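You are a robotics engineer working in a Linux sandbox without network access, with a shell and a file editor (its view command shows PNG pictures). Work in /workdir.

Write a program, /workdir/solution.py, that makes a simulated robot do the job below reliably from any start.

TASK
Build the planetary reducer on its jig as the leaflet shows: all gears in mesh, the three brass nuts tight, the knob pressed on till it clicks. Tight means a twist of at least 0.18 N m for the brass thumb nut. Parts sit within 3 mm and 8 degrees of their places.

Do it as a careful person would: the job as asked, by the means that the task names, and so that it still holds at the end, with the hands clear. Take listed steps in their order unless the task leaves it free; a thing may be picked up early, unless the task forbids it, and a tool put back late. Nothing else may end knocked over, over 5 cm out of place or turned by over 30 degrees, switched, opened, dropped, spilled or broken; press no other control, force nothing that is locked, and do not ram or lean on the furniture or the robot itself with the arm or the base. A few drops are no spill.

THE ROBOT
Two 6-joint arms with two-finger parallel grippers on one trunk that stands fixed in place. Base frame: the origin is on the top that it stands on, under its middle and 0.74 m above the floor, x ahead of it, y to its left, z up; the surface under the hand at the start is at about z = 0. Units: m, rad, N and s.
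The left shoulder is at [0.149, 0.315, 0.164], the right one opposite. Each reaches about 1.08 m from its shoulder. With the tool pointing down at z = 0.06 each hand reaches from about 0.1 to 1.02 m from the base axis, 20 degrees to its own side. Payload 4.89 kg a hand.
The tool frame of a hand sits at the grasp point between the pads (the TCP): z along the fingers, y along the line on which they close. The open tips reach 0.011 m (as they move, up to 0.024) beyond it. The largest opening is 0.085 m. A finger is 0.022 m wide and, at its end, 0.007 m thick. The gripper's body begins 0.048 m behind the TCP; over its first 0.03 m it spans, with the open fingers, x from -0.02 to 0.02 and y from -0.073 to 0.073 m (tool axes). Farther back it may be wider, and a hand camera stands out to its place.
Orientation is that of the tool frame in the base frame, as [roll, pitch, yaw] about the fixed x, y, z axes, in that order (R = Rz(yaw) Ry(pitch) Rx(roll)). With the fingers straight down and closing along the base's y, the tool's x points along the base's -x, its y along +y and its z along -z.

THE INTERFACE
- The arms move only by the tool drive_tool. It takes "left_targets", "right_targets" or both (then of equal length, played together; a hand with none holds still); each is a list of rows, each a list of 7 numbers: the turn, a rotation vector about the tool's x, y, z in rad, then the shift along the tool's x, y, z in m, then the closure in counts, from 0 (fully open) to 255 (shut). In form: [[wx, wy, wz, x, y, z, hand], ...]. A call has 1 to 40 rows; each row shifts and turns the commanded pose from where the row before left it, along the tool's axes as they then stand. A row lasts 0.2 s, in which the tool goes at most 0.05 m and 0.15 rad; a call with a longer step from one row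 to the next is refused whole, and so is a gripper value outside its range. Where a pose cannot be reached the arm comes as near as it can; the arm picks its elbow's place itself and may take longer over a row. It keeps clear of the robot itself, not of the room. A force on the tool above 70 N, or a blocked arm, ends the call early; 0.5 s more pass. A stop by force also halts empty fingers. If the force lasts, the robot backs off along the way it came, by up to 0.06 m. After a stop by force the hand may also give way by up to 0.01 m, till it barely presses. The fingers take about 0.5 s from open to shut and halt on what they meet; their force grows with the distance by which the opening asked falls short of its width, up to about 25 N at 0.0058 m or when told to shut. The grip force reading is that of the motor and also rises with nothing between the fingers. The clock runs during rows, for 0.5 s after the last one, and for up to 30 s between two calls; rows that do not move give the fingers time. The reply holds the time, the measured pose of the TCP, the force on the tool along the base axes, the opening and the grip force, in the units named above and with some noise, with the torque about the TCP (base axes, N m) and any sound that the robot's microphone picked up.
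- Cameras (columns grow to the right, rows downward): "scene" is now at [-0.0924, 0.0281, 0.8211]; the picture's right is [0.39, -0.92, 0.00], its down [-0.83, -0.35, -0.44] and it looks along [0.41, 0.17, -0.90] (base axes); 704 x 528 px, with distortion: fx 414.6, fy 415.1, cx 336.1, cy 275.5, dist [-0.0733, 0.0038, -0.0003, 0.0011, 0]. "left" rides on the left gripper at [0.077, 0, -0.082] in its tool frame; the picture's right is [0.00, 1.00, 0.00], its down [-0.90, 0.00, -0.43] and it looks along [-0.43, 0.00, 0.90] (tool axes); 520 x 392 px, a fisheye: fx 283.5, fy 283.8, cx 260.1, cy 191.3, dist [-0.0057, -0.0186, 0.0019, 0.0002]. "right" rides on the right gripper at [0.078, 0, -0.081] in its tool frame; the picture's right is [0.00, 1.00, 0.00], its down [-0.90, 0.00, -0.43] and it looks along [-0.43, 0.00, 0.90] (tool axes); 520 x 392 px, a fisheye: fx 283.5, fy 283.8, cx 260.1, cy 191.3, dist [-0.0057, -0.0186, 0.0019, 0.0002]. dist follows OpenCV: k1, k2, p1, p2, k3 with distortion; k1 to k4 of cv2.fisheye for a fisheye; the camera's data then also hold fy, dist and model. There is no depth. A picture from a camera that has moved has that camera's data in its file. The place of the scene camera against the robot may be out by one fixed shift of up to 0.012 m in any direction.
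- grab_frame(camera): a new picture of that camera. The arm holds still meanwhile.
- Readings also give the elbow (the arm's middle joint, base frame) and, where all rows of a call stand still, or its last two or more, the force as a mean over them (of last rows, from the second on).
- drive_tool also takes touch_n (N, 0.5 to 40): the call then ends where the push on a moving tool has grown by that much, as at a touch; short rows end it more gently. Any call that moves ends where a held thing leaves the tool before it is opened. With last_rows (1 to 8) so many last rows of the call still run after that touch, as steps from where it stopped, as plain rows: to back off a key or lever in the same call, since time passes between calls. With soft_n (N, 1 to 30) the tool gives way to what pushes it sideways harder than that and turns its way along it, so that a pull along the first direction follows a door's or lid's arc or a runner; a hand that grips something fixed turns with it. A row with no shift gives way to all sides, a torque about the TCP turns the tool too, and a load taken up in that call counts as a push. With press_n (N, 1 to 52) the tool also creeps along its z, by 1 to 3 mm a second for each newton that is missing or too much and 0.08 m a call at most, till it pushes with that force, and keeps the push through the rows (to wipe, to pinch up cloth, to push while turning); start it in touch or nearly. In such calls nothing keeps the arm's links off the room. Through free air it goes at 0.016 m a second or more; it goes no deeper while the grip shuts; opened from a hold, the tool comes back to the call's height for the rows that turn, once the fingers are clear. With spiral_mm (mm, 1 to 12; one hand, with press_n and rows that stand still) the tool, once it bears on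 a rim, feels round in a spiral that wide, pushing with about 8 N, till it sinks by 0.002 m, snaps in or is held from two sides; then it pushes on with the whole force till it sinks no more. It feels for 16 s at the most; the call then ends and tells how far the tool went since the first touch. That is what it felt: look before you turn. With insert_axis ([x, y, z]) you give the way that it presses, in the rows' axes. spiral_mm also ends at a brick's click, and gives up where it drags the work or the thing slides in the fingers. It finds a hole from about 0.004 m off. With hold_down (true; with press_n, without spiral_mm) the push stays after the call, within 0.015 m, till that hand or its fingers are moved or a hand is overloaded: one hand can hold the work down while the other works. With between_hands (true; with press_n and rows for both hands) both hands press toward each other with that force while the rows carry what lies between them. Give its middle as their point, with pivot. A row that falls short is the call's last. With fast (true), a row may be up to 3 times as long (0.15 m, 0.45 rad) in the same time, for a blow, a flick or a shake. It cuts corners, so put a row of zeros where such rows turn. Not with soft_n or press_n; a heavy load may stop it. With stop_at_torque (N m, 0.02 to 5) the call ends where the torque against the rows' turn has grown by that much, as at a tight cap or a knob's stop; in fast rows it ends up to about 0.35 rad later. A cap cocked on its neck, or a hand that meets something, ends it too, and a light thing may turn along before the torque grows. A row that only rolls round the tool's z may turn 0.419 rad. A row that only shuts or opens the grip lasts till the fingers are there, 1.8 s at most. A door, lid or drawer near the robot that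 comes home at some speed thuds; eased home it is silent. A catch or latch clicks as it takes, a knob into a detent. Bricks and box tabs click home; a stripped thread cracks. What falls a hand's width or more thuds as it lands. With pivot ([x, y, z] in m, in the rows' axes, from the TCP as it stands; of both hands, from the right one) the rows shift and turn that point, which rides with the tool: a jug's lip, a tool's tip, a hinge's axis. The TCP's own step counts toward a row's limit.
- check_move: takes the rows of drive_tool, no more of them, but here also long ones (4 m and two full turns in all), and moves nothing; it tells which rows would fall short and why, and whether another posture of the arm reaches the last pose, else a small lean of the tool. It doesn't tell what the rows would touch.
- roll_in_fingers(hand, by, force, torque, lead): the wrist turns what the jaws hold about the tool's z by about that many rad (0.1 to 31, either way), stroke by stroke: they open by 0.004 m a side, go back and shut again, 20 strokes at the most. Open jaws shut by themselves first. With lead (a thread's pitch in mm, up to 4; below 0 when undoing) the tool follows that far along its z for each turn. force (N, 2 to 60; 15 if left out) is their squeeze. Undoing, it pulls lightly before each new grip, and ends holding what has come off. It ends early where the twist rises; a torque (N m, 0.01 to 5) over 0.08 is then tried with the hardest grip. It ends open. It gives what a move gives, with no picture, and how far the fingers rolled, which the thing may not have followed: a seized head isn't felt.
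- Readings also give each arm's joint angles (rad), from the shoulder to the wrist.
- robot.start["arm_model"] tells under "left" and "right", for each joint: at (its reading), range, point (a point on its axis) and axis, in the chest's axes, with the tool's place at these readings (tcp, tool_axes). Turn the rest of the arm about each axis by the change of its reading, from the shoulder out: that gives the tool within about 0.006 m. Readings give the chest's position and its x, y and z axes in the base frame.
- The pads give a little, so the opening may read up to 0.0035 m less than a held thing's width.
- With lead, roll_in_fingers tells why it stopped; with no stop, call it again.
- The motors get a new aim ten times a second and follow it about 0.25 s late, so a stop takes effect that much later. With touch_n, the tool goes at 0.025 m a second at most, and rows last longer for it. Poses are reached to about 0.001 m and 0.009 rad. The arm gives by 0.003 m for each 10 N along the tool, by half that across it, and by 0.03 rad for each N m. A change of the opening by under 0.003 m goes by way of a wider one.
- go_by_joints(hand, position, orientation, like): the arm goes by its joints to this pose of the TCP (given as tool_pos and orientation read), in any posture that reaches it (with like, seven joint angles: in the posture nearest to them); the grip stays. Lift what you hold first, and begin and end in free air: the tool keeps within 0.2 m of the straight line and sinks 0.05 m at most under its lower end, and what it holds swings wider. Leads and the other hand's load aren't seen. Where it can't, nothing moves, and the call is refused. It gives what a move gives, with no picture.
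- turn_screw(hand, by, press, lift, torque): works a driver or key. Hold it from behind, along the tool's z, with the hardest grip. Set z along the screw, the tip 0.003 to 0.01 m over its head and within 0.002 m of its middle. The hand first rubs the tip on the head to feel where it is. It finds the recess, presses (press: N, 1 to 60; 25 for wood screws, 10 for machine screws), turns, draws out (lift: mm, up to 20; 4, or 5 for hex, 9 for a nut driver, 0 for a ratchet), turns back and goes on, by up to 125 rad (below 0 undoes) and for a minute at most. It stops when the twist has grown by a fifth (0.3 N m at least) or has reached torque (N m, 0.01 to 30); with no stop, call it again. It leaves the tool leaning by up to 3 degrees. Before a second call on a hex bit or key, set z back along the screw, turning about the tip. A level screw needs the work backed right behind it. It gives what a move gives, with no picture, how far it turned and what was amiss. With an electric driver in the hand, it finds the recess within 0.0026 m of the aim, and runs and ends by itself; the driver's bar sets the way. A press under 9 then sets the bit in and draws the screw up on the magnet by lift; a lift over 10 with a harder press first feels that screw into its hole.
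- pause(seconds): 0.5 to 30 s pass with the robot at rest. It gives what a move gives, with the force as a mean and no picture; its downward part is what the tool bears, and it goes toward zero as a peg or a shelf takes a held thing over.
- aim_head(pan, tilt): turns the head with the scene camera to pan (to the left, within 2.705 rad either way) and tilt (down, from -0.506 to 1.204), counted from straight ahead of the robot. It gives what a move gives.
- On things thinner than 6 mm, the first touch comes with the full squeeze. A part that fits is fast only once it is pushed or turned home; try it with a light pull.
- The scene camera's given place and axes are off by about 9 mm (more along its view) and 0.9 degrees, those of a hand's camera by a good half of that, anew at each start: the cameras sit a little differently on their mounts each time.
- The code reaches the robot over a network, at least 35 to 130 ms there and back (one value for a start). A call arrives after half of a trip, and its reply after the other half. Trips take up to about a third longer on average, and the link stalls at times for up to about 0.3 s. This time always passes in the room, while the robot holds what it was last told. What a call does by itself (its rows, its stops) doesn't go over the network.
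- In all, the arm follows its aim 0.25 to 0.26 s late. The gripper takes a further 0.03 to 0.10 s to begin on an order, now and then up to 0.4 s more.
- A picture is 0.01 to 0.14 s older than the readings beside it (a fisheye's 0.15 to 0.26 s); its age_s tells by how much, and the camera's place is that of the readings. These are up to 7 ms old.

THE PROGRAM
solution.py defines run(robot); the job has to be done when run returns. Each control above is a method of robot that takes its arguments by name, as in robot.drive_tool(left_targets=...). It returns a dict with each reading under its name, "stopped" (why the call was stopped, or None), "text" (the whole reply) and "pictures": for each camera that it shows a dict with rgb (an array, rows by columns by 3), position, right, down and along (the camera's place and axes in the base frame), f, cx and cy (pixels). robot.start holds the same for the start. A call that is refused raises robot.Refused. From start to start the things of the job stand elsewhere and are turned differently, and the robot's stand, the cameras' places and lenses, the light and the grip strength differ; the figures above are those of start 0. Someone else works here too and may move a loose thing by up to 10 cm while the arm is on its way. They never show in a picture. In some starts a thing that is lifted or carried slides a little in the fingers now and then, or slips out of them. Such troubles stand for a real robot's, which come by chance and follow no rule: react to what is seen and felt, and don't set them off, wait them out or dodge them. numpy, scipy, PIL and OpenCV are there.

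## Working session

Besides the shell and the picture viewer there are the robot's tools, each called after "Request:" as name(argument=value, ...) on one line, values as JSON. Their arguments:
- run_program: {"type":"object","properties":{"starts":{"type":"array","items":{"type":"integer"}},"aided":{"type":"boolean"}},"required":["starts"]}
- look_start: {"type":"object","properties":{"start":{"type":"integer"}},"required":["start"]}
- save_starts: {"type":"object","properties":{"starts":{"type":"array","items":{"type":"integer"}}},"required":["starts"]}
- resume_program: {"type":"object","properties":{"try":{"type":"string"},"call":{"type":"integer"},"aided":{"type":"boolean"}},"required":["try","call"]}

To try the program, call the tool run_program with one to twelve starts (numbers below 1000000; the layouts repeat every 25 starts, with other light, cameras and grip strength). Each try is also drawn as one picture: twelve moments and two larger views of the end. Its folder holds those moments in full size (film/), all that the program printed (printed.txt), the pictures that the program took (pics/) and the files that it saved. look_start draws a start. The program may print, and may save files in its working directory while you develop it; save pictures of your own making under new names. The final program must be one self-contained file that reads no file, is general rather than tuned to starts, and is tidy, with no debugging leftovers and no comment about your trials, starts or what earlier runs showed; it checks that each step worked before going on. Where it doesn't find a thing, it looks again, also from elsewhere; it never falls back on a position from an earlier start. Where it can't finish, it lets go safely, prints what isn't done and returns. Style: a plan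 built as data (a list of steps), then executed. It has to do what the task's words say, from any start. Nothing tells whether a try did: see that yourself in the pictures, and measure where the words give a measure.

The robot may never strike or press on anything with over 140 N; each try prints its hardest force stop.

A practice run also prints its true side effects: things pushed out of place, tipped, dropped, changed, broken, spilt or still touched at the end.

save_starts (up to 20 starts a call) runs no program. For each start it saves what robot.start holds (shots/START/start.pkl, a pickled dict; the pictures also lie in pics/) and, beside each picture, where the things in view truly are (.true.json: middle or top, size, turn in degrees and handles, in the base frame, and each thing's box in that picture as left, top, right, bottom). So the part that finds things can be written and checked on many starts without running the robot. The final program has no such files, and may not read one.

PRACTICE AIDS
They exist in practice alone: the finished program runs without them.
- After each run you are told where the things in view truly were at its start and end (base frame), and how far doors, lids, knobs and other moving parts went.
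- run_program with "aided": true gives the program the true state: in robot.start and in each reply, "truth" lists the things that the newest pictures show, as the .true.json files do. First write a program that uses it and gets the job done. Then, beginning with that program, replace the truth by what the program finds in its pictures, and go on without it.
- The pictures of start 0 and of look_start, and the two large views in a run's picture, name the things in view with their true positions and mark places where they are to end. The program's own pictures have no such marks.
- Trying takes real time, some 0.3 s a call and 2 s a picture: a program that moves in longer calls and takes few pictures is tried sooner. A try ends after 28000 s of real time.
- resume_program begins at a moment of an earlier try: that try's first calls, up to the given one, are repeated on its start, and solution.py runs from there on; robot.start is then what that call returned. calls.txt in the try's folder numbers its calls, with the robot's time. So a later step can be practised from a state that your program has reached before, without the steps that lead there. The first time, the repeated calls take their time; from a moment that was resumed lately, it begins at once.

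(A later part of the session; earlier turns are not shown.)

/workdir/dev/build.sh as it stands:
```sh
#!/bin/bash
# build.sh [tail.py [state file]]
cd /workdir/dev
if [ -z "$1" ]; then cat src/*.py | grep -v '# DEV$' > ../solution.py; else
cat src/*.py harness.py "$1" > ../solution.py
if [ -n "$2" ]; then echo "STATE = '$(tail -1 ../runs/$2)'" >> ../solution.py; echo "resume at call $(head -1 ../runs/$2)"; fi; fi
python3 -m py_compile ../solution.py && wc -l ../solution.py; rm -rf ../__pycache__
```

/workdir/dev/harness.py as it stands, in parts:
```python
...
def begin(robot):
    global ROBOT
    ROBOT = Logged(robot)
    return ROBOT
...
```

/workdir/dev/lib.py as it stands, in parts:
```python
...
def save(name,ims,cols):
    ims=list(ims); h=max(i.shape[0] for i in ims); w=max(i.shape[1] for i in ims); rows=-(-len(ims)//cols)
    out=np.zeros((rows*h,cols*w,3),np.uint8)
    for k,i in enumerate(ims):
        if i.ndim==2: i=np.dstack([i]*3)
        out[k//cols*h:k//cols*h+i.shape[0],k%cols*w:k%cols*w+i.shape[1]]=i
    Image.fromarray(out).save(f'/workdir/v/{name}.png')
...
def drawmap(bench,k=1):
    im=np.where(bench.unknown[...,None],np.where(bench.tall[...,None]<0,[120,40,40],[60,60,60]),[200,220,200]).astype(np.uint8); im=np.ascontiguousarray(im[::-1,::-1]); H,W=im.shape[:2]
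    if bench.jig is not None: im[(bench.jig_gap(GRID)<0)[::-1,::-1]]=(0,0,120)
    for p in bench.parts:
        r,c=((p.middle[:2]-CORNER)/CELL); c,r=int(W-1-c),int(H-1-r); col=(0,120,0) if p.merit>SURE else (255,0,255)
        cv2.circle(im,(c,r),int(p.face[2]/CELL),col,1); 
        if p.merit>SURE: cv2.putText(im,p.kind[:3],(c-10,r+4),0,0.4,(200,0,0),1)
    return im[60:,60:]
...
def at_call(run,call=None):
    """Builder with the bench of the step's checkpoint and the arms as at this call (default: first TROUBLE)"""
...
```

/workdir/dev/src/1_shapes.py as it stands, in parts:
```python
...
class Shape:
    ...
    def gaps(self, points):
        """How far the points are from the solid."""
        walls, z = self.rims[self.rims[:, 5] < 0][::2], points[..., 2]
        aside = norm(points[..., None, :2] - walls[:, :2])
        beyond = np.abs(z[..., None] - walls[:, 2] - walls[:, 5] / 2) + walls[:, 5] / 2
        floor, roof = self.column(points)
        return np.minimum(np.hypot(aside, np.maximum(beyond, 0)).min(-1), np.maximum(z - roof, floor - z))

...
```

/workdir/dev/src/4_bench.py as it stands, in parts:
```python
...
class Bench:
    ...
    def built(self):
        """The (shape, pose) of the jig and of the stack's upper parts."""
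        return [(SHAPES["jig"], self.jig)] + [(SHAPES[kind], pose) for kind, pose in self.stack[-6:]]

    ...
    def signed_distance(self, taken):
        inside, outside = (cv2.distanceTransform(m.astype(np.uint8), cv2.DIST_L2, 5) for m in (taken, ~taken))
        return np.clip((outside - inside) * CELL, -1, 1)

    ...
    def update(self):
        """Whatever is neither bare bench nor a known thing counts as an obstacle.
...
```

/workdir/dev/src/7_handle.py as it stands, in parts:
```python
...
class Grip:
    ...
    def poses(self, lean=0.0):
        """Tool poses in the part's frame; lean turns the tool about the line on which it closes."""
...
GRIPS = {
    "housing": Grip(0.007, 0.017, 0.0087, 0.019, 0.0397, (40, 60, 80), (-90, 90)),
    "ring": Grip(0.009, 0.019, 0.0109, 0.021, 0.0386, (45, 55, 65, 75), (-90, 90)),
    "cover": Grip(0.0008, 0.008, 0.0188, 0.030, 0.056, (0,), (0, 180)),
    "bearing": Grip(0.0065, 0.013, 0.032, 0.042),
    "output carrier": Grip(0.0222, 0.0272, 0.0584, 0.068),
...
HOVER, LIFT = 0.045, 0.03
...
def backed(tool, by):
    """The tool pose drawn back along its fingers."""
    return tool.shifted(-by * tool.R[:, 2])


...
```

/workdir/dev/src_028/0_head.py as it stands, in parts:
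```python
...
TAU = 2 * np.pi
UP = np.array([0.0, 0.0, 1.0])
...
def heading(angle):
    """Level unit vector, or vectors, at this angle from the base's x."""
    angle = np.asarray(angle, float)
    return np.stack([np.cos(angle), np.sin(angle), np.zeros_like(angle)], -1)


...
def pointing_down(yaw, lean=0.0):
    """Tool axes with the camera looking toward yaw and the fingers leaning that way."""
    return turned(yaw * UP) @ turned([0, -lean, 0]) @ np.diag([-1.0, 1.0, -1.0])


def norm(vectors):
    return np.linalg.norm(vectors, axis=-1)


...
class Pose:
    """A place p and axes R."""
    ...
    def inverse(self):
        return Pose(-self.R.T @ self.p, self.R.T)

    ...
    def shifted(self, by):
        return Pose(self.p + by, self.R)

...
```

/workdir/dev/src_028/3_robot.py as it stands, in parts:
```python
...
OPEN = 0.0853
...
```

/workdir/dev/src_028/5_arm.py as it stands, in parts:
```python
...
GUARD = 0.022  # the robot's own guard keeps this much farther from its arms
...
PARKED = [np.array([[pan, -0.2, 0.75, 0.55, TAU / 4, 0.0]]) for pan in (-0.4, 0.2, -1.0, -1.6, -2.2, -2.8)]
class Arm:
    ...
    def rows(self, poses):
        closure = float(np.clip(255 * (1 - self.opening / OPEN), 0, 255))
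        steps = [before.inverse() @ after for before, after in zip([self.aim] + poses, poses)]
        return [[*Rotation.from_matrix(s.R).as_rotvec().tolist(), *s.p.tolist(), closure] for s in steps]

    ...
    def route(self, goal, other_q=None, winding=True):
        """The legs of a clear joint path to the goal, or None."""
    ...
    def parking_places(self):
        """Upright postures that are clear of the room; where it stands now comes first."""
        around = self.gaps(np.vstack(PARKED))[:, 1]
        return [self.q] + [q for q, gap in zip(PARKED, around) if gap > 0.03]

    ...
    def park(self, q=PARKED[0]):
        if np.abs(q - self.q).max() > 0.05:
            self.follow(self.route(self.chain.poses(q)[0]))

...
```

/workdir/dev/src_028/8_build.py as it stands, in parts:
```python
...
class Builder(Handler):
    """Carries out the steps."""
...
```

Request:
run_program(starts=[27,30,31,33,34,35,36,37])

```text
start 27: the program ran to its end; ended at 4045 s after 1500 calls; force stops 0; side effects: none; picture: runs/029_start27/film.png
truly, at the start (base frame, m): bearing housing middle [0.434, 0.154, 0.009], turned -99.0 degrees; ball bearing middle [0.31, -0.096, 0.007], turned -154.0 degrees; output carrier middle [0.156, 0.307, 0.019], turned 70.0 degrees; middle carrier middle [0.174, 0.057, 0.015], turned -33.0 degrees; sun gear middle [0.262, -0.029, 0.017], turned -62.0 degrees; reducer cover middle [0.508, -0.255, 0.004], turned 109.0 degrees; ring gear middle [0.472, 0.458, 0.01], turned -36.0 degrees; planet gear middle [0.154, 0.156, 0.006], turned 135.0 degrees; planet gear middle [0.326, -0.256, 0.006], turned -141.0 degrees; planet gear middle [0.119, -0.16, 0.006], turned -11.0 degrees; ring gear middle [0.202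, 0.443, 0.01], turned 40.0 degrees; planet gear middle [0.437, 0.039, 0.006], turned -138.0 degrees; planet gear middle [0.203, -0.148, 0.006], turned -63.0 degrees; planet gear middle [0.155, -0.035, 0.006], turned 36.0 degrees; brass thumb nut middle [0.39, -0.086, 0.008], turned 22.0 degrees; brass thumb nut middle [0.287, 0.17, 0.008], turned 44.0 degrees
truly, at the end (base frame, m): bearing housing middle [0.289, 0.087, 0.023], turned 30.0 degrees; ball bearing middle [0.293, 0.08, 0.025], turned 87.0 degrees; output carrier middle [0.12, 0.234, 0.019], turned 29.0 degrees; middle carrier middle [0.174, 0.057, 0.015], turned -33.0 degrees; sun gear middle [0.262, -0.029, 0.017], turned -62.0 degrees; reducer cover middle [0.508, -0.255, 0.004], turned 109.0 degrees; ring gear middle [0.472, 0.458, 0.01], turned -36.0 degrees; planet gear middle [0.154, 0.156, 0.006], turned 135.0 degrees; planet gear middle [0.326, -0.256, 0.006], turned -141.0 degrees; planet gear middle [0.119, -0.16, 0.006], turned -11.0 degrees; ring gear middle [0.202, 0.443, 0.01], turned 40.0 degrees; planet gear middle [0.437, 0.039, 0.006], turned -138.0 degrees; planet gear middle [0.203, -0.148, 0.006], turned -63.0 degrees; planet gear middle [0.155, -0.035, 0.006], turned 36.0 degrees; input knob middle [0.071, -0.06, 0.009], turned 91.0 degrees; brass thumb nut middle [0.39, -0.086, 0.008], turned 22.0 degrees
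output carrier: no hold on the output carrier suits its seat
output carrier: no hold on the output carrier suits its seat
output carrier: no hold on the output carrier suits its seat
output carrier: no hold on the output carrier suits its seat
output carrier: no hold on the output carrier suits its seat
output carrier: no hold on the output carrier suits its seat
output carrier: no hold on the output carrier suits its seat
output carrier: no hold on the output carrier suits its seat
output carrier: no hold on the output carrier suits its seat
output carrier: no hold on the output carrier suits its seat
output carrier: no hold on the output carrier suits its seat
output carrier: no hold on the output carrier suits its seat
Stopped: the output carrier could not be put in.  Not done: output carrier, ring, planet, planet, planet, middle carrier, ring, planet, planet, planet, sun, cover, nut, nut, nut, knob.

start 30: the program ran to its end; ended at 2610 s after 810 calls; force stops 0; side effects: pg cover is still touched; picture: runs/029_start30/film.png
truly, at the start (base frame, m): bearing housing middle [0.412, 0.452, 0.009], turned 65.0 degrees; ball bearing middle [0.17, 0.478, 0.007], turned 87.0 degrees; output carrier middle [0.189, 0.541, 0.019], turned -179.0 degrees; middle carrier middle [0.16, 0.205, 0.015], turned 69.0 degrees; sun gear middle [0.405, 0.271, 0.017], turned -35.0 degrees; reducer cover middle [0.188, 0.005, 0.004], turned 112.0 degrees; ring gear middle [0.392, 0.749, 0.01], turned -33.0 degrees; planet gear middle [0.246, 0.109, 0.006], turned 92.0 degrees; planet gear middle [0.37, -0.006, 0.006], turned 85.0 degrees; planet gear middle [0.44, 0.069, 0.006], turned -129.0 degrees; ring gear middle [0.07, 0.688, 0.01], turned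 5.0 degrees; planet gear middle [0.22, 0.281, 0.006], turned -11.0 degrees; planet gear middle [0.21, 0.398, 0.006], turned -11.0 degrees; planet gear middle [0.332, 0.165, 0.006], turned 12.0 degrees; input knob middle [0.334, 0.276, 0.009], turned 116.0 degrees; brass thumb nut middle [0.089, 0.301, 0.008], turned 162.0 degrees
truly, at the end (base frame, m): bearing housing middle [0.289, 0.373, 0.023], turned 150.0 degrees; middle carrier middle [0.293, 0.38, 0.052], turned 2.0 degrees; sun gear middle [0.293, 0.38, 0.072], turned -21.0 degrees; reducer cover middle [0.194, 0.396, 0.023], turned 155.0 degrees; ring gear middle [0.29, 0.386, 0.06], turned 30.0 degrees; planet gear middle [0.317, 0.381, 0.062], turned 85.0 degrees; planet gear middle [0.282, 0.359, 0.062], turned 56.0 degrees; planet gear middle [0.28, 0.4, 0.062], turned -6.0 degrees; ring gear middle [0.289, 0.387, 0.041], turned 30.0 degrees; input knob middle [0.334, 0.276, 0.009], turned 116.0 degrees; brass thumb nut middle [0.089, 0.301, 0.008], turned 162.0 degrees; brass thumb nut middle [0.474, 0.249, 0.008], turned 60.0 degrees; brass thumb nut middle [0.471, 0.156, 0.008], turned 117.0 degrees
bearing: neither hand can take the bearing
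bearing: neither hand can take the bearing
cover: test drop
cover: neither hand can take the cover
cover: neither hand can take the cover
cover: neither hand can take the cover
cover: neither hand can take the cover
cover: neither hand can take the cover
cover: neither hand can take the cover
cover: neither hand can take the cover
cover: neither hand can take the cover
cover: neither hand can take the cover
cover: neither hand can take the cover
cover: neither hand can take the cover
Stopped: the cover could not be put in.  Not done: cover, nut, nut, nut, knob.

start 31: the program ran to its end; ended at 1914 s after 738 calls; force stops 0; side effects: none; picture: runs/029_start31/film.png
truly, at the start (base frame, m): bearing housing middle [0.391, 0.449, 0.009], turned -88.0 degrees; ball bearing middle [0.306, 0.181, 0.007], turned -169.0 degrees; output carrier middle [0.342, 0.673, 0.019], turned 16.0 degrees; middle carrier middle [0.396, 0.213, 0.015], turned -54.0 degrees; sun gear middle [0.283, -0.021, 0.017], turned -93.0 degrees; reducer cover middle [0.453, -0.01, 0.004], turned -98.0 degrees; ring gear middle [0.468, 0.596, 0.01], turned -69.0 degrees; planet gear middle [0.285, 0.052, 0.006], turned 138.0 degrees; planet gear middle [0.27, -0.088, 0.006], turned 125.0 degrees; planet gear middle [0.181, 0.23, 0.006], turned -129.0 degrees; ring gear middle [0.072, 0.581, 0.01], turned 29.0 degrees; planet gear middle [0.188, 0.38, 0.006], turned 156.0 degrees; planet gear middle [0.131, 0.278, 0.006], turned -172.0 degrees; planet gear middle [0.235, 0.186, 0.006], turned -11.0 degrees; input knob middle [0.344, 0.096, 0.009], turned -8.0 degrees; brass thumb nut middle [0.197, 0.289, 0.008], turned 159.0 degrees
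truly, at the end (base frame, m): bearing housing middle [0.301, 0.28, 0.023], turned -90.0 degrees; middle carrier middle [0.294, 0.28, 0.052], turned -116.0 degrees; sun gear middle [0.294, 0.28, 0.072], turned -162.0 degrees; reducer cover middle [0.289, 0.287, 0.073], turned -150.0 degrees; ring gear middle [0.29, 0.286, 0.06], turned 30.0 degrees; planet gear middle [0.28, 0.3, 0.062], turned -159.0 degrees; planet gear middle [0.284, 0.258, 0.062], turned 80.0 degrees; planet gear middle [0.281, 0.301, 0.043], turned -60.0 degrees; ring gear middle [0.289, 0.273, 0.041], turned 150.0 degrees; planet gear middle [0.317, 0.28, 0.043], turned -62.0 degrees; input knob middle [0.344, 0.096, 0.009], turned -8.0 degrees; brass thumb nut middle [0.345, 0.28, 0.084], turned -19.0 degrees; brass thumb nut middle [0.444, 0.183, 0.008], turned 132.0 degrees; brass thumb nut middle [0.145, 0.144, 0.008], turned 67.0 degrees
bearing: the part slipped out of the fingers
ring: the part slipped out of the fingers
cover: the fingers missed the cover
cover: test drop
nut: test drop
nut: neither hand can take the nut
nut: neither hand can take the nut
nut: neither hand can take the nut
nut: neither hand can take the nut
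nut: neither hand can take the nut
nut: neither hand can take the nut
nut: neither hand can take the nut
nut: neither hand can take the nut
nut: neither hand can take the nut
nut: neither hand can take the nut
nut: neither hand can take the nut
Stopped: the nut could not be put in.  Not done: nut, nut, knob.

start 33: the program ran to its end; ended at 1365 s after 579 calls; force stops 0; side effects: none; picture: runs/029_start33/film.png
truly, at the start (base frame, m): bearing housing middle [0.41, 0.377, 0.009], turned -93.0 degrees; ball bearing middle [0.405, 0.527, 0.007], turned -57.0 degrees; output carrier middle [0.131, 0.288, 0.019], turned -47.0 degrees; middle carrier middle [0.443, 0.117, 0.015], turned 52.0 degrees; sun gear middle [0.13, 0.049, 0.017], turned 43.0 degrees; reducer cover middle [0.445, -0.03, 0.004], turned -95.0 degrees; ring gear middle [0.471, 0.657, 0.01], turned 127.0 degrees; planet gear middle [0.242, 0.167, 0.006], turned -159.0 degrees; planet gear middle [0.235, 0.112, 0.006], turned 6.0 degrees; planet gear middle [0.422, -0.126, 0.006], turned -172.0 degrees; ring gear middle [0.16, 0.726, 0.01], turned 62.0 degrees; planet gear middle [0.21, -0.097, 0.006], turned -152.0 degrees; planet gear middle [0.224, 0.064, 0.006], turned -113.0 degrees; planet gear middle [0.125, 0.19, 0.006], turned -134.0 degrees; input knob middle [0.299, -0.005, 0.009], turned 34.0 degrees; brass thumb nut middle [0.132, 0.506, 0.008], turned 63.0 degrees
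truly, at the end (base frame, m): bearing housing middle [0.289, 0.287, 0.023], turned 30.0 degrees; sun gear middle [0.293, 0.279, 0.072], turned -101.0 degrees; reducer cover middle [0.301, 0.28, 0.073], turned -90.0 degrees; ring gear middle [0.289, 0.273, 0.041], turned 150.0 degrees; ring gear middle [0.289, 0.273, 0.06], turned 150.0 degrees; input knob middle [0.299, -0.005, 0.009], turned 34.0 degrees; brass thumb nut middle [0.132, 0.506, 0.008], turned 63.0 degrees; brass thumb nut middle [0.345, 0.28, 0.084], turned -27.0 degrees; brass thumb nut middle [0.243, 0.004, 0.008], turned 65.0 degrees
planet: test drop
nut: neither hand can take the nut
nut: neither hand can take the nut
nut: neither hand can take the nut
nut: neither hand can take the nut
nut: neither hand can take the nut
nut: neither hand can take the nut
nut: neither hand can take the nut
nut: neither hand can take the nut
nut: neither hand can take the nut
nut: neither hand can take the nut
nut: neither hand can take the nut
nut: neither hand can take the nut
Stopped: the nut could not be put in.  Not done: nut, nut, knob.

start 34: the program ran to its end; ended at 794 s after 341 calls; force stops 0; side effects: none; picture: runs/029_start34/film.png
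truly, at the start (base frame, m): bearing housing middle [0.432, 0.376, 0.009], turned -88.0 degrees; ball bearing middle [0.253, 0.014, 0.007], turned -46.0 degrees; output carrier middle [0.243, 0.365, 0.018], turned 75.0 degrees; middle carrier middle [0.334, 0.037, 0.015], turned -156.0 degrees; sun gear middle [0.263, 0.069, 0.017], turned -15.0 degrees; reducer cover middle [0.551, -0.135, 0.004], turned 135.0 degrees; ring gear middle [0.49, 0.571, 0.01], turned -29.0 degrees; planet gear middle [0.198, 0.188, 0.006], turned 17.0 degrees; planet gear middle [0.187, -0.011, 0.006], turned 77.0 degrees; planet gear middle [0.079, 0.022, 0.006], turned 90.0 degrees; ring gear middle [0.225, 0.505, 0.01], turned 49.0 degrees; planet gear middle [0.254, -0.206, 0.006], turned 1.0 degrees; planet gear middle [0.337, -0.085, 0.006], turned -138.0 degrees; planet gear middle [0.405, 0.027, 0.006], turned 14.0 degrees; input knob middle [0.224, 0.273, 0.009], turned 175.0 degrees; brass thumb nut middle [0.414, 0.156, 0.008], turned -9.0 degrees
truly, at the end (base frame, m): bearing housing middle [0.301, 0.18, 0.023], turned -90.0 degrees; output carrier middle [0.294, 0.18, 0.029], turned -1.0 degrees; middle carrier middle [0.294, 0.18, 0.052], turned 119.0 degrees; sun gear middle [0.263, 0.069, 0.017], turned -15.0 degrees; reducer cover middle [0.551, -0.135, 0.004], turned 135.0 degrees; ring gear middle [0.289, 0.187, 0.06], turned 30.0 degrees; planet gear middle [0.282, 0.16, 0.043], turned 57.0 degrees; planet gear middle [0.079, 0.022, 0.006], turned 90.0 degrees; ring gear middle [0.289, 0.173, 0.041], turned 149.0 degrees; planet gear middle [0.254, -0.206, 0.006], turned 1.0 degrees; planet gear middle [0.337, -0.085, 0.006], turned -138.0 degrees; planet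 gear middle [0.282, 0.201, 0.043], turned 91.0 degrees; input knob middle [0.224, 0.273, 0.009], turned 175.0 degrees; brass thumb nut middle [0.414, 0.156, 0.008], turned -9.0 degrees; brass thumb nut middle [0.123, 0.182, 0.008], turned -109.0 degrees; brass thumb nut middle [0.132, 0.059, 0.008], turned -114.0 degrees
planet: there is no free spot for the planet
planet: there is no free spot for the planet
planet: there is no free spot for the planet
planet: there is no free spot for the planet
planet: there is no free spot for the planet
planet: there is no free spot for the planet
planet: there is no free spot for the planet
planet: there is no free spot for the planet
planet: there is no free spot for the planet
planet: there is no free spot for the planet
planet: there is no free spot for the planet
planet: there is no free spot for the planet
Stopped: the planet could not be put in.  Not done: planet, planet, planet, sun, cover, nut, nut, nut, knob.

start 35: the program ran to its end; ended at 2387 s after 855 calls; force stops 0; side effects: none; picture: runs/029_start35/film.png
truly, at the start (base frame, m): bearing housing middle [0.423, 0.466, 0.009], turned -119.0 degrees; ball bearing middle [0.312, 0.153, 0.007], turned -169.0 degrees; output carrier middle [0.172, 0.513, 0.018], turned -102.0 degrees; middle carrier middle [0.307, 0.013, 0.015], turned 150.0 degrees; sun gear middle [0.182, 0.162, 0.017], turned 169.0 degrees; reducer cover middle [0.232, -0.121, 0.004], turned 1.0 degrees; ring gear middle [0.473, 0.608, 0.01], turned 180.0 degrees; planet gear middle [0.438, 0.01, 0.006], turned 7.0 degrees; planet gear middle [0.201, 0.291, 0.006], turned 80.0 degrees; planet gear middle [0.414, 0.149, 0.006], turned -70.0 degrees; ring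 gear middle [0.169, 0.68, 0.01], turned 165.0 degrees; planet gear middle [0.173, 0.241, 0.006], turned 56.0 degrees; planet gear middle [0.396, 0.2, 0.006], turned -153.0 degrees; planet gear middle [0.248, 0.181, 0.006], turned 2.0 degrees; input knob middle [0.391, 0.349, 0.009], turned -44.0 degrees; brass thumb nut middle [0.441, 0.283, 0.008], turned 167.0 degrees
truly, at the end (base frame, m): bearing housing middle [0.301, 0.28, 0.023], turned -90.0 degrees; sun gear middle [0.293, 0.28, 0.072], turned 152.0 degrees; reducer cover middle [0.289, 0.273, 0.073], turned 150.0 degrees; ring gear middle [0.301, 0.28, 0.04], turned -90.0 degrees; ring gear middle [0.289, 0.287, 0.059], turned 30.0 degrees; input knob middle [0.391, 0.349, 0.009], turned -44.0 degrees; brass thumb nut middle [0.267, 0.325, 0.084], turned 124.0 degrees; brass thumb nut middle [-0.007, 0.253, 0.008], turned 131.0 degrees; brass thumb nut middle [0.345, 0.28, 0.084], turned -106.0 degrees
ring: the part slipped out of the fingers
cover: test drop
nut: the part slipped out of the fingers
nut: the fingers missed the nut
nut: test drop
nut: neither hand can take the nut
nut: neither hand can take the nut
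nut: neither hand can take the nut
nut: neither hand can take the nut
nut: neither hand can take the nut
nut: neither hand can take the nut
nut: neither hand can take the nut
nut: neither hand can take the nut
nut: neither hand can take the nut
nut: neither hand can take the nut
nut: neither hand can take the nut
Stopped: the nut could not be put in.  Not done: nut, knob.

start 36: the program ran to its end; ended at 2849 s after 1059 calls; force stops 0; side effects: none; picture: runs/029_start36/film.png
truly, at the start (base frame, m): bearing housing middle [0.397, 0.448, 0.009], turned -90.0 degrees; ball bearing middle [0.407, 0.289, 0.007], turned -113.0 degrees; output carrier middle [0.221, 0.365, 0.019], turned -12.0 degrees; middle carrier middle [0.154, 0.159, 0.015], turned 148.0 degrees; sun gear middle [0.557, 0.004, 0.017], turned -122.0 degrees; reducer cover middle [0.375, -0.017, 0.004], turned 122.0 degrees; ring gear middle [0.54, 0.589, 0.01], turned 15.0 degrees; planet gear middle [0.247, 0.152, 0.006], turned -78.0 degrees; planet gear middle [0.436, 0.198, 0.006], turned 130.0 degrees; planet gear middle [0.122, -0.004, 0.006], turned -69.0 degrees; ring gear middle [0.127, 0.568, 0.01], turned 43.0 degrees; planet gear middle [0.462, 0.331, 0.006], turned 5.0 degrees; planet gear middle [0.381, -0.121, 0.006], turned -7.0 degrees; planet gear middle [0.321, 0.141, 0.006], turned -19.0 degrees; input knob middle [0.415, 0.356, 0.009], turned -8.0 degrees; brass thumb nut middle [0.134, 0.303, 0.008], turned -65.0 degrees
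truly, at the end (base frame, m): bearing housing middle [0.301, 0.28, 0.023], turned -90.0 degrees; sun gear middle [0.293, 0.28, 0.072], turned -132.0 degrees; reducer cover middle [0.289, 0.274, 0.073], turned 150.0 degrees; ring gear middle [0.289, 0.273, 0.04], turned 150.0 degrees; ring gear middle [0.289, 0.274, 0.059], turned 150.0 degrees; input knob middle [0.293, 0.28, 0.088], turned 89.0 degrees; brass thumb nut middle [0.267, 0.325, 0.084], turned -137.0 degrees; brass thumb nut middle [0.345, 0.28, 0.084], turned 22.0 degrees; brass thumb nut middle [0.267, 0.235, 0.084], turned -12.0 degrees
ring: the ring has been moved
ring: the ring has been moved
planet: the fingers missed the planet
planet: the part slipped out of the fingers
sun: the fingers missed the sun
sun: test drop
sun: neither hand can take the sun
sun: neither hand can take the sun
sun: the fingers missed the sun
sun: the fingers missed the sun
sun: the fingers missed the sun
sun: the fingers have no room round the sun
sun: the fingers missed the sun
sun: the fingers missed the sun
sun: the fingers missed the sun
nut: test drop
nut: the part slipped out of the fingers
knob: test drop
The reducer is built.

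start 37: the program ran to its end; ended at 1813 s after 825 calls; force stops 0; side effects: none; picture: runs/029_start37/film.png
truly, at the start (base frame, m): bearing housing middle [0.404, 0.395, 0.009], turned 176.0 degrees; ball bearing middle [0.169, 0.371, 0.007], turned -31.0 degrees; output carrier middle [0.481, 0.505, 0.019], turned -171.0 degrees; middle carrier middle [0.425, 0.139, 0.015], turned -136.0 degrees; sun gear middle [0.184, -0.157, 0.017], turned -82.0 degrees; reducer cover middle [0.404, -0.137, 0.004], turned -93.0 degrees; ring gear middle [0.341, 0.563, 0.01], turned 52.0 degrees; planet gear middle [0.243, -0.032, 0.006], turned -50.0 degrees; planet gear middle [0.338, 0.065, 0.006], turned 55.0 degrees; planet gear middle [0.204, 0.033, 0.006], turned 145.0 degrees; ring gear middle [0.164, 0.222, 0.01], turned -133.0 degrees; planet gear middle [0.255, 0.027, 0.006], turned 22.0 degrees; planet gear middle [0.315, -0.018, 0.006], turned 92.0 degrees; planet gear middle [0.242, -0.169, 0.006], turned -71.0 degrees; input knob middle [0.388, 0.227, 0.009], turned -8.0 degrees; brass thumb nut middle [0.21, 0.442, 0.008], turned 111.0 degrees
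truly, at the end (base frame, m): bearing housing middle [0.301, 0.18, 0.023], turned -90.0 degrees; middle carrier middle [0.292, 0.18, 0.052], turned -132.0 degrees; sun gear middle [0.184, -0.157, 0.017], turned -82.0 degrees; reducer cover middle [0.404, -0.137, 0.004], turned -93.0 degrees; ring gear middle [0.289, 0.173, 0.06], turned 150.0 degrees; planet gear middle [0.285, 0.203, 0.062], turned 20.0 degrees; planet gear middle [0.316, 0.179, 0.043], turned 156.0 degrees; ring gear middle [0.301, 0.18, 0.041], turned -90.0 degrees; planet gear middle [0.316, 0.176, 0.062], turned 113.0 degrees; planet gear middle [0.294, 0.159, 0.062], turned -94.0 degrees; input knob middle [0.388, 0.227, 0.009], turned -8.0 degrees; brass thumb nut middle [0.21, 0.442, 0.008], turned 111.0 degrees; brass thumb nut middle [0.446, 0.234, 0.008], turned -163.0 degrees; brass thumb nut middle [0.345, 0.276, 0.008], turned -84.0 degrees
output carrier: the part slipped out of the fingers
planet: the part slipped out of the fingers
planet: the part slipped out of the fingers
planet: test drop
planet: the part slipped out of the fingers
planet: the fingers missed the planet
planet: the fingers missed the planet
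planet: the fingers missed the planet
planet: the fingers have no room round the planet
planet: the fingers missed the planet
planet: the fingers have no room round the planet
planet: the fingers missed the planet
planet: the fingers missed the planet
planet: the fingers missed the planet
planet: the fingers missed the planet
Stopped: the planet could not be put in.  Not done: planet, sun, cover, nut, nut, nut, knob.
```

```bash
cd /workdir; echo ==27; dev/lg 029_start27 'STEP 2' 2000 200 | grep '#' | head -24; echo ==33; dev/lg 029_start33 'STEP 15' 2000 200 | grep '#' | head -8; echo ==34;  dev/lg 029_start34 'STEP 9' 30 220; echo ==30; dev/lg 029_start30 'STEP 1 ' 2000 200 | grep '#' | head -24
```

```text
==27
 # STEP 2 output carrier
 # examine output carrier 0.99 [0.1576 0.3066 0. ] {'output carrier': 0.19}
 # winding
 # winding
 # no look the arm fell short of its aim
 # winding
 # examine output carrier 0.92 [0.1223 0.2547 0. ] {'output carrier': 0.92} [0.1115 0.2405 0.0047] [-44.62 42.98]
 # hold merit 0.
 # relay left 0. 63.03 0.06
 # examine output carrier 1. [0.1115 0.2405 0.0047] {'output carrier': 0.76} [0.1103 0.2395 0.0043] [-44.91 43.28]
 # grip output carrier 0.06 [22.36 -0.41 27.82] [22.01 -0. 27.54]
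 # in hand 0.81 0.81 True [ 0.5222 0.0344 -0.048 ] [-0.33 0.25 -0.93]
 # in hand 0.82 0.83 True [-0.7159 -0.3187 0.174 ] [ 0.3611 -0.1244 0.2484]
 # winding
 # examine output carrier 1. [0.1161 0.2293 0. ] {'output carrier': 0.91} [0.1161 0.2307 0. ] [30.95 0. ]
 # hold merit 0.
 # relay left 0.01 14.32 0.06
 # winding
 # examine output carrier 1. [0.1161 0.2307 0. ] {'output carrier': 0.89} [0.1171 0.2293 0. ] [30.97 0. ]
 # grip output carrier 0.06 [ 5.09 -0.06 40.68] [ 5.49 -0. 40.84]
 # in hand 0.85 0.87 True [ 0.005 0.3283 -0.0415] [0.0707 0.0378 0.095 ]
 # in hand 0.83 0.85 True [-0.297 -0.3672 -0.1959] [ 0.0538 -0.1121 0.0675]
 # winding
 # no look the arm fell short of its aim
==33
 # STEP 15 nut
 # examine nut 1. [0.1308 0.5074 0. ] {'nut': 0.98} [0.1313 0.5069 0. ] [-0.7405 0. ]
 # hold merit 0.
 # TROUBLE neither hand can take the nut
 # examine nut 1. [0.1313 0.5069 0. ] {'nut': 0.96} [0.131 0.507 0. ] [-0.179 0. ]
 # hold merit 0.
 # TROUBLE neither hand can take the nut
 # examine nut 1. [0.131 0.507 0. ] {'nut': 0.96} [0.131 0.507 0. ] [-0.1284 0. ]
==34
 # STEP 9 planet
327 t734.7 {17} p[74.5 27.6 134.2] o[0.5 -44.8] F[-0.3 0.05 -0.01] T[0.0 0.0 -0.02] w0.021 
 # examine planet 0.99 [0.0803 0.0211 0. ] {'planet': 0.93} [0.0794 0.022 0. ] [-14.93 0. ]
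 # hold merit 0.
 # relay right 0.01 28.65 0.03
329 t737.6 {1} p[74.5 27.6 134.1] o[0.5 -44.8] F[0.12 0.14 0.16] T[-0.01 -0.03 0.02] w0.0356 
330 t741.7 {17} p[109.4 38.4 67.8] o[28.9 30.1] F[0.21 0.15 -0.2] T[0.0 -0.01 0.0] w0.0356 
 # examine planet 1. [0.0794 0.022 0. ] {'planet': 0.75} [0.079 0.022 0. ] [15.05 0. ]
332 t744.9 {11 t6 S} p[91.5 29.6 34.3] o[28.9 30.1] F[0.7 -0.5 0.3] T[-0.02 0.01 -0.01] w0.0356 
333 t746.1 {3 t4 S} p[88.5 27.5 28.3] o[28.9 30.1] F[1.1 -0.1 -0.4] T[0.03 -0.05 0.01] w0.0356 
334 t747.2 {1} p[88.5 27.5 28.3] o[28.9 30.1] F[0.0 0.19 0.24] T[0.0 -0.01 -0.02] w0.0263 
 # grip planet 0.03 [ 4.09 0.01 30.06] [ 3.36 0. 30. ]
335 t748.7 {4 S} p[88.3 27.5 58.0] o[28.9 30.1] F[0.3 0.8 0.2] T[0.03 -0.02 -0.01] w0.0263 
336 t749.8 {2} p[88.4 27.6 57.9] o[28.9 30.1] F[0.3 0.07 -0.22] T[-0.02 -0.02 0.02] w0.0263 
 # in hand 0.69 0.72 True [-0.5567 0.2897 0.1782] [-0.2087 -0.0777 -0.459 ]
 # winding
 # winding
 # winding
 # winding
 # winding
 # winding
 # winding
 # winding
 # TROUBLE there is no free spot for the planet
 # winding
 # winding
 # winding
 # winding
 # winding
 # winding
==30
 # STEP 1 bearing
 # examine bearing 1. [0.1697 0.4784 0. ] {'bearing': 0.7} [0.1695 0.4769 0. ] [1.53 0. ]
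 # hold merit 0.
 # TROUBLE neither hand can take the bearing
 # examine bearing 1. [0.1695 0.4769 0. ] {'bearing': 0.67} [0.1694 0.4769 0. ] [3.1 0. ]
 # hold merit 0.
 # TROUBLE neither hand can take the bearing
 # examine bearing 1. [0.1694 0.4769 0. ] {'bearing': 0.69} [0.1695 0.477 0. ] [0.5978 0. ]
 # hold merit 0.
 # relay left -0. 28.65 0.03
 # examine bearing 1. [0.1695 0.477 0. ] {'bearing': 0.67} [0.1697 0.4781 0. ] [2.78 0. ]
 # grip bearing 0.03 [ 2.68 0.1 29.09] [ 3.12 -0. 29.1 ]
 # in hand 0.63 0.63 True [-0.7074 0.0455 0.4092] [0.2491 0.0319 0.3401]
 # winding
 # winding
 # in hand 0.76 0.8 True [-0.1893 -0.1454 0.0786] [ 0.2178 -0.1035 0.2316]
 # examine bearing 1. [0.264 0.232 0. ] {'bearing': 0.79} [0.2639 0.233 0. ] [-1.83 0. ]
 # hold merit 0.01
 # examine bearing 1. [0.2639 0.233 0. ] {'bearing': 0.82} [0.2638 0.2329 0. ] [0.6669 0. ]
 # grip bearing 0.03 [ 0.23 -0.2 30.2 ] [ 0. 0. 29.9]
 # in hand 0.72 0.74 True [-0.6614 0.1792 0.1337] [-0.0223 -0.1506 -0.2 ]
 # in hand 0.78 0.8 True [-0.0134 -0.0512 0.1195] [-0.0409 -0.1379 0.5269]
 # aimed [0.12 0.17 8.65] 0.5
 # pressed 17.95 [-1.2 -1.3 2.9]
```

```bash
cd /workdir; cat > dev/e11.py <<'EOF'
from e2 import *
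B,step=at_call('029_start33',10**6); print(B.left.chain.base,B.right.chain.base,B.bench.walls,B.left.q.round(2),B.right.q.round(2))
part=min(B.bench.parts,key=lambda p:norm(p.middle-[0.131,0.507,0])); print(part.kind,part.pose.p)
for arm in (B.right,B.left):
  for lean in (0,0.25,-0.25,0.5,-0.5,0.8,-0.8):
    res=[]
    for pose in GRIPS['nut'].poses(lean):
        g=part.pose@pose; q=arm.chain.inverse([backed(g,HOVER),g,g.shifted(LIFT*UP)])
        if q is not None: res.append(max((arm.gaps(q,0.036,pk,part).min(0) for pk in arm.other.parking_places()),key=lambda x:x[0]))
    res=np.array(res)
    print(arm.name,lean,len(res),*( [res[res[:,0].argmax()].round(3),res[res[:,1].argmax()].round(3)] if len(res) else []))
save('a',[drawmap(B.bench)]+[drawmap(at_call(f'029_start{k}',10**6)[0].bench) for k in (30,27,34)],2)
EOF
dev/py e11.py; grep -n 'fell short' -B3 runs/029_start27/log.txt | head -24 | cut -c1-420
```

```text
[0.06 0.42 0.  ] [ 0.06 -0.42  0.  ] [0.712      0.87752467] [[-0.38 -0.19  0.74  0.55  1.57  0.01]] [[-0.4  -0.2   0.75  0.55  1.57  0.  ]]
nut [0.13084384 0.50742468 0.        ]
right 0 0
right 0.25 9 [-0.026 -0.005  0.006] [-0.086  0.004  0.006]
right -0.25 8 [-0.026 -0.005  0.006] [-0.056  0.004  0.006]
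right 0.5 10 [-0.015 -0.004  0.004] [-0.015 -0.004  0.004]
right -0.5 9 [-0.015 -0.004  0.004] [-0.015 -0.004  0.004]
right 0.8 10 [-0.014 -0.013 -0.002] [-0.021 -0.008 -0.002]
right -0.8 9 [-0.014  0.001  0.003] [-0.014  0.001  0.003]
left 0 0
left 0.25 0
left -0.25 0
left 0.5 7 [0.007 0.022 0.004] [0.005 0.025 0.004]
left -0.5 7 [-0.007  0.013  0.004] [-0.032  0.025  0.004]
left 0.8 8 [ 0.01   0.022 -0.002] [ 0.008  0.027 -0.002]
left -0.8 11 [0.01  0.022 0.003] [0.008 0.027 0.003]
123-89 t231.9  {left: 10} p[292.3 534.0 673.1] o[-179.9 -0.1 -122.8] F[0.3 -0.2 -0.6] T[0.04 -0.01 -0.02] w0.0851 
124-   # winding
125-90 t240.3  {right: 40} p[163.7 227.1 108.1] o[-178.0 24.4 -126.2] F[-1.1 -1.0 -0.1] T[-0.01 0.03 0.02] w0.0419 right hand out of reach approached as far as the arm can: row 37 (row 37: the arm would meet the other arm; short by 0.011 m and 0.07 rad)
126:   # no look the arm fell short of its aim
--
185-   # winding
186-132 t362.6  {left: 25} p[292.6 533.4 672.8] o[-179.9 0.4 -123.0] F[0.4 -0.2 -0.7] T[0.01 -0.01 0.03] w0.0676 
187-133 t370.6  {right: 40} p[133.2 223.9 125.3] o[179.7 15.4 -154.9] F[0.1 -1.0 -0.5] T[0.02 0.01 -0.01] w0.0419 right hand out of reach approached as far as the arm can: row 37 (row 37: the arm would meet the other arm; short by 0.008 m and 0.017 rad)
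188:   # no look the arm fell short of its aim
189-134 t371.5  {right: 7} p[133.8 223.9 123.9] o[179.6 15.4 -154.9] F[0.0 0.3 -0.4] T[0.04 -0.02 -0.02] w0.0419 right hand out of reach approached as far as the arm can: row 1 (row 1: the arm would meet the other arm; short by 0.006 m and 0.087 rad)
190:   # no look the arm fell short of its aim
191-135 t372.4  {right: 10} p[133.7 223.9 123.9] o[179.6 15.4 -154.9] F[-0.5 -0.8 -0.2] T[-0.02 0.01 0.01] w0.0419 right hand out of reach approached as far as the arm can: row 1 (row 1: the arm would meet the other arm; short by 0.004 m and 0.105 rad)
192:   # no look the arm fell short of its aim
193-136 t373.2  {right: 13} p[133.7 223.9 123.9] o[179.6 15.4 -154.9] F[0.2 -0.1 0.0] T[0.01 0.01 -0.02] w0.0419 right hand out of reach approached as far as the arm can: row 1 (row 1: the arm would meet the other arm; short by 0.004 m and 0.122 rad)
194:   # no look the arm fell short of its aim
--
225-   # winding
226-156 t424.2  {left: 25} p[294.2 534.0 671.6] o[-180.0 0.1 -122.7] F[-0.4 0.4 -0.3] T[0.0 0.01 0.04] w0.0677 
227-157 t432.2  {right: 40} p[133.8 223.8 125.6] o[179.4 15.8 -155.5] F[0.9 0.2 0.1] T[0.03 0.03 0.01] w0.0419 right hand out of reach approached as far as the arm can: row 37 (row 37: the arm would meet the other arm; short by 0.008 m and 0.017 rad)
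228:   # no look the arm fell short of its aim
229-158 t433.1  {right: 7} p[134.1 223.6 125.7] o[179.3 15.8 -155.4] F[0.4 0.1 0.0] T[0.01 0.03 0.0] w0.0419 right hand out of reach approached as far as the arm can: row 1 (row 1: the arm would meet the other arm; short by 0.007 m and 0.087 rad)
230:   # no look the arm fell short of its aim
231-159 t433.9  {right: 10} p[134.1 223.6 125.7] o[179.3 15.8 -155.4] F[-1.1 -0.7 0.3] T[0.01 0.01 0.03] w0.0419 right hand out of reach approached as far as the arm can: row 1 (row 1: the arm would meet the other arm; short by 0.004 m and 0.105 rad)
232:   # no look the arm fell short of its aim
```

View /workdir/v/a.png

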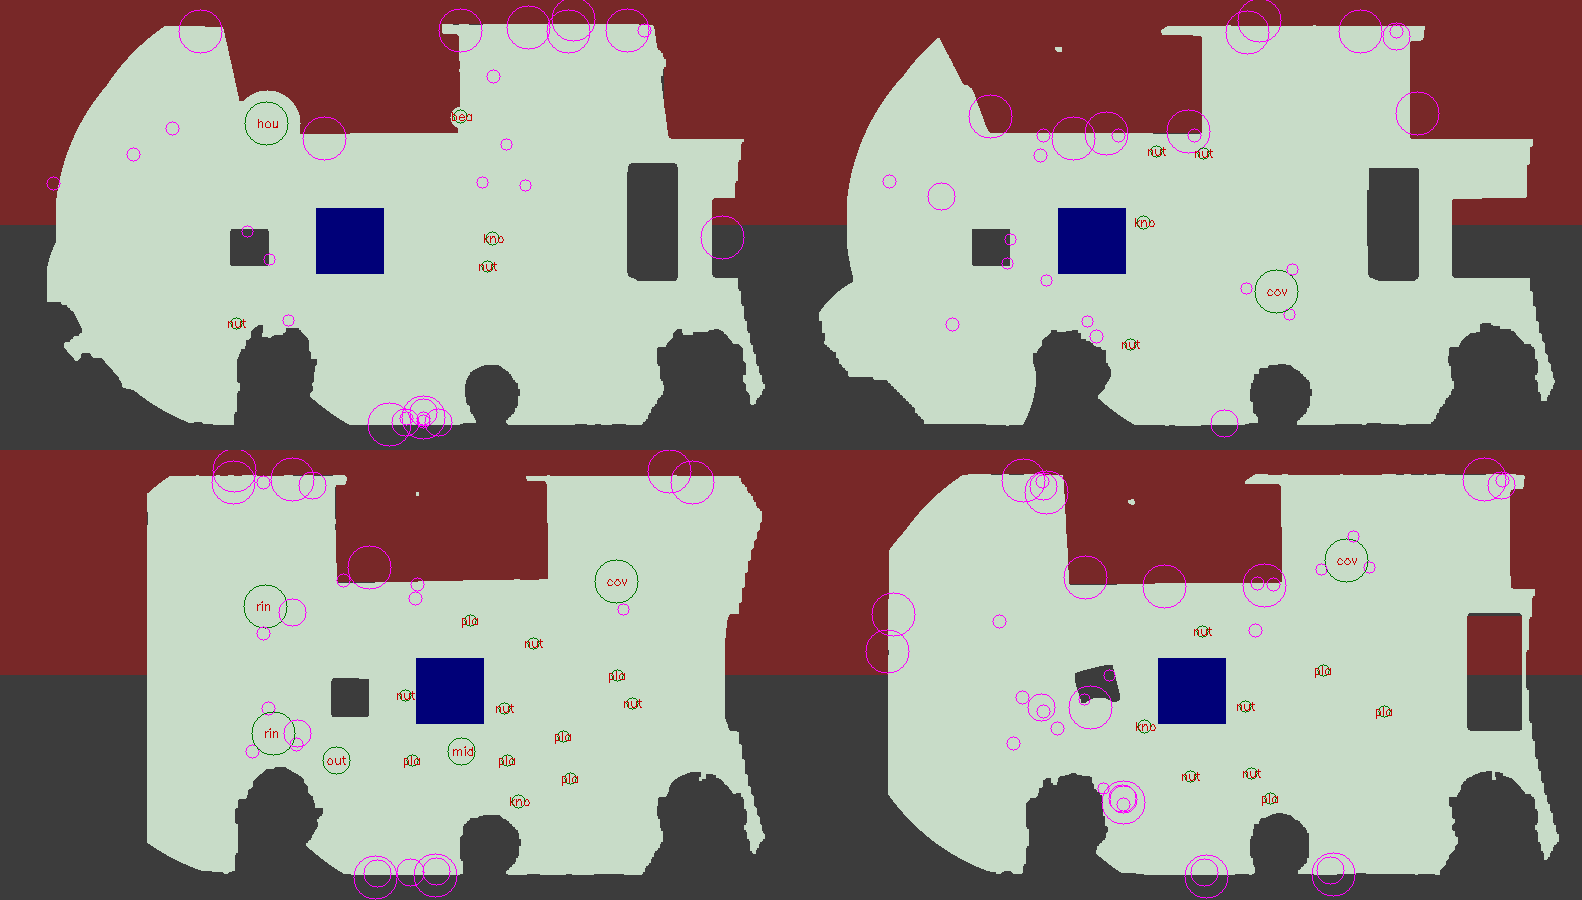

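```bash
cd /workdir
cat > dev/t_guard.py <<'EOF'
def run(robot):
    robot = begin(robot); B = Builder(robot); b = B.bench; b.bare[:] = True; b.walls[:] = 0.72, 0.9; b.mapped = True; b.tall = b.signed_distance(~b.bare); b.update()
    rng = np.random.default_rng(int(time.time())); out = []; t0 = time.time()
    def sample(arm, centre, azimuths, count, tag):
        n = 0
        for _ in range(count * 60):
            if n >= count or time.time() - t0 > 900: break
            az = rng.uniform(*azimuths); lean = rng.uniform(-1, 1); width = rng.choice([0.02, 0.036, 0.042, 0.068])
            yaw = rng.uniform(0, TAU) if rng.random() < 0.4 else az + (np.pi if lean > 0 else 0) + rng.normal() * 0.6
            z = rng.uniform(0.02, 0.05) if rng.random() < 0.7 else rng.uniform(0.05, 0.2)
            poses = [Pose(centre + r * heading(az) + z * UP, pointing_down(yaw, lean)) for r in np.arange(0.30, 0.04, -0.003)]
            qs = [arm.chain.inverse([p], margin=0.02) for p in poses]
            k = next((i for i, q in enumerate(qs) if q is None), len(qs))
            if k < 10: continue
            q = np.vstack(qs[:k]); own = arm.gaps(q, width)[:, 0] + GUARD
            first = next((i for i, g in enumerate(own) if g < 0.055), None)
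            if not first or own[first:first + 26].min() > 0.02: continue
            arm.width = width; legs = arm.route(poses[first], winding=False)
            if not legs: continue
            way = [p for leg in legs for p in arm.chain.poses(leg[np.unique(np.linspace(0, len(leg) - 1, 5).astype(int))[1:]])]
            path = way + poses[first + 1:k][:40 - len(way)]; arm.opening = width
            try: r = robot._r.check_move(**{f'{arm.name}_targets': arm.rows(path)})
            except robot.Refused as e: print(e); continue
            out.append((tag, arm.name, arm.other.q.copy(), arm.other.width, width, len(way), q[first:first + len(path) - len(way) + 1], r['text'])); n += 1
        arm.opening = arm.width = OPEN; pickle.dump(out, open('guard.pkl', 'wb')); print(tag, n, time.time() - t0)
    L, R = B.left, B.right
    R.park(PARKED[2]); L.park(PARKED[0])
    sample(L, L.chain.base, (-2.0, 2.0), 130, 'own'); sample(L, np.zeros(3), (-1.0, 1.8), 50, 'mastL')
    R.park(PARKED[0]); L.park(PARKED[2]); sample(R, np.zeros(3), (-1.8, 1.0), 70, 'mastR'); sample(R, L.chain.base, (-1.9, 0.3), 60, 'other2')
    L.park(PARKED[3]); sample(R, L.chain.base, (-1.9, 0.3), 50, 'other3')
    L.park(PARKED[5]); sample(R, L.chain.base, (-1.9, 0.3), 50, 'other5')
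    print(out[0][-1])
EOF
dev/build.sh t_guard.py
```

```text
2351 ../solution.py
```

Request:
run_program(starts=[33])

```text
start 33: the program ran to its end; ended at 96 s after 416 calls; force stops 0; side effects: none; picture: runs/030_start33/film.png
truly, at the start (base frame, m): bearing housing middle [0.41, 0.377, 0.009], turned -93.0 degrees; ball bearing middle [0.405, 0.527, 0.007], turned -57.0 degrees; output carrier middle [0.131, 0.288, 0.019], turned -47.0 degrees; middle carrier middle [0.443, 0.117, 0.015], turned 52.0 degrees; sun gear middle [0.13, 0.049, 0.017], turned 43.0 degrees; reducer cover middle [0.445, -0.03, 0.004], turned -95.0 degrees; ring gear middle [0.471, 0.657, 0.01], turned 127.0 degrees; planet gear middle [0.242, 0.167, 0.006], turned -159.0 degrees; planet gear middle [0.235, 0.112, 0.006], turned 6.0 degrees; planet gear middle [0.422, -0.126, 0.006], turned -172.0 degrees; ring gear middle [0.16, 0.726, 0.01], turned 62.0 degrees; planet gear middle [0.21, -0.097, 0.006], turned -152.0 degrees; planet gear middle [0.224, 0.064, 0.006], turned -113.0 degrees; planet gear middle [0.125, 0.19, 0.006], turned -134.0 degrees; input knob middle [0.299, -0.005, 0.009], turned 34.0 degrees; brass thumb nut middle [0.132, 0.506, 0.008], turned 63.0 degrees
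truly, at the end (base frame, m): bearing housing middle [0.41, 0.377, 0.009], turned -93.0 degrees; ball bearing middle [0.405, 0.527, 0.007], turned -57.0 degrees; output carrier middle [0.131, 0.288, 0.019], turned -47.0 degrees; middle carrier middle [0.443, 0.117, 0.015], turned 52.0 degrees; sun gear middle [0.13, 0.049, 0.017], turned 43.0 degrees; reducer cover middle [0.445, -0.03, 0.004], turned -95.0 degrees; ring gear middle [0.471, 0.657, 0.01], turned 127.0 degrees; planet gear middle [0.242, 0.167, 0.006], turned -159.0 degrees; planet gear middle [0.235, 0.112, 0.006], turned 6.0 degrees; planet gear middle [0.422, -0.126, 0.006], turned -172.0 degrees; ring gear middle [0.16, 0.726, 0.01], turned 62.0 degrees; planet gear middle [0.21, -0.097, 0.006], turned -152.0 degrees; planet gear middle [0.224, 0.064, 0.006], turned -113.0 degrees; planet gear middle [0.125, 0.19, 0.006], turned -134.0 degrees; input knob middle [0.299, -0.005, 0.009], turned 34.0 degrees; brass thumb nut middle [0.132, 0.506, 0.008], turned 63.0 degrees
own 130 75.20736956596375
mastL 50 102.10901808738708
mastR 70 141.44478726387024
other2 60 185.863290309906
other3 50 219.39480018615723
other5 50 258.7606432437897
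left hand would fall short: row 10, 11, 12, 13, 14, 15, 16, 17, 18, 19, 20, 21, 22, 23, 24, 25, 26, 27, 28, 29, 30, 31 (row 10: the arm would meet the robot's body; short by 0.004 m and 0.0 rad; no clear posture reaches the last pose from here)
```

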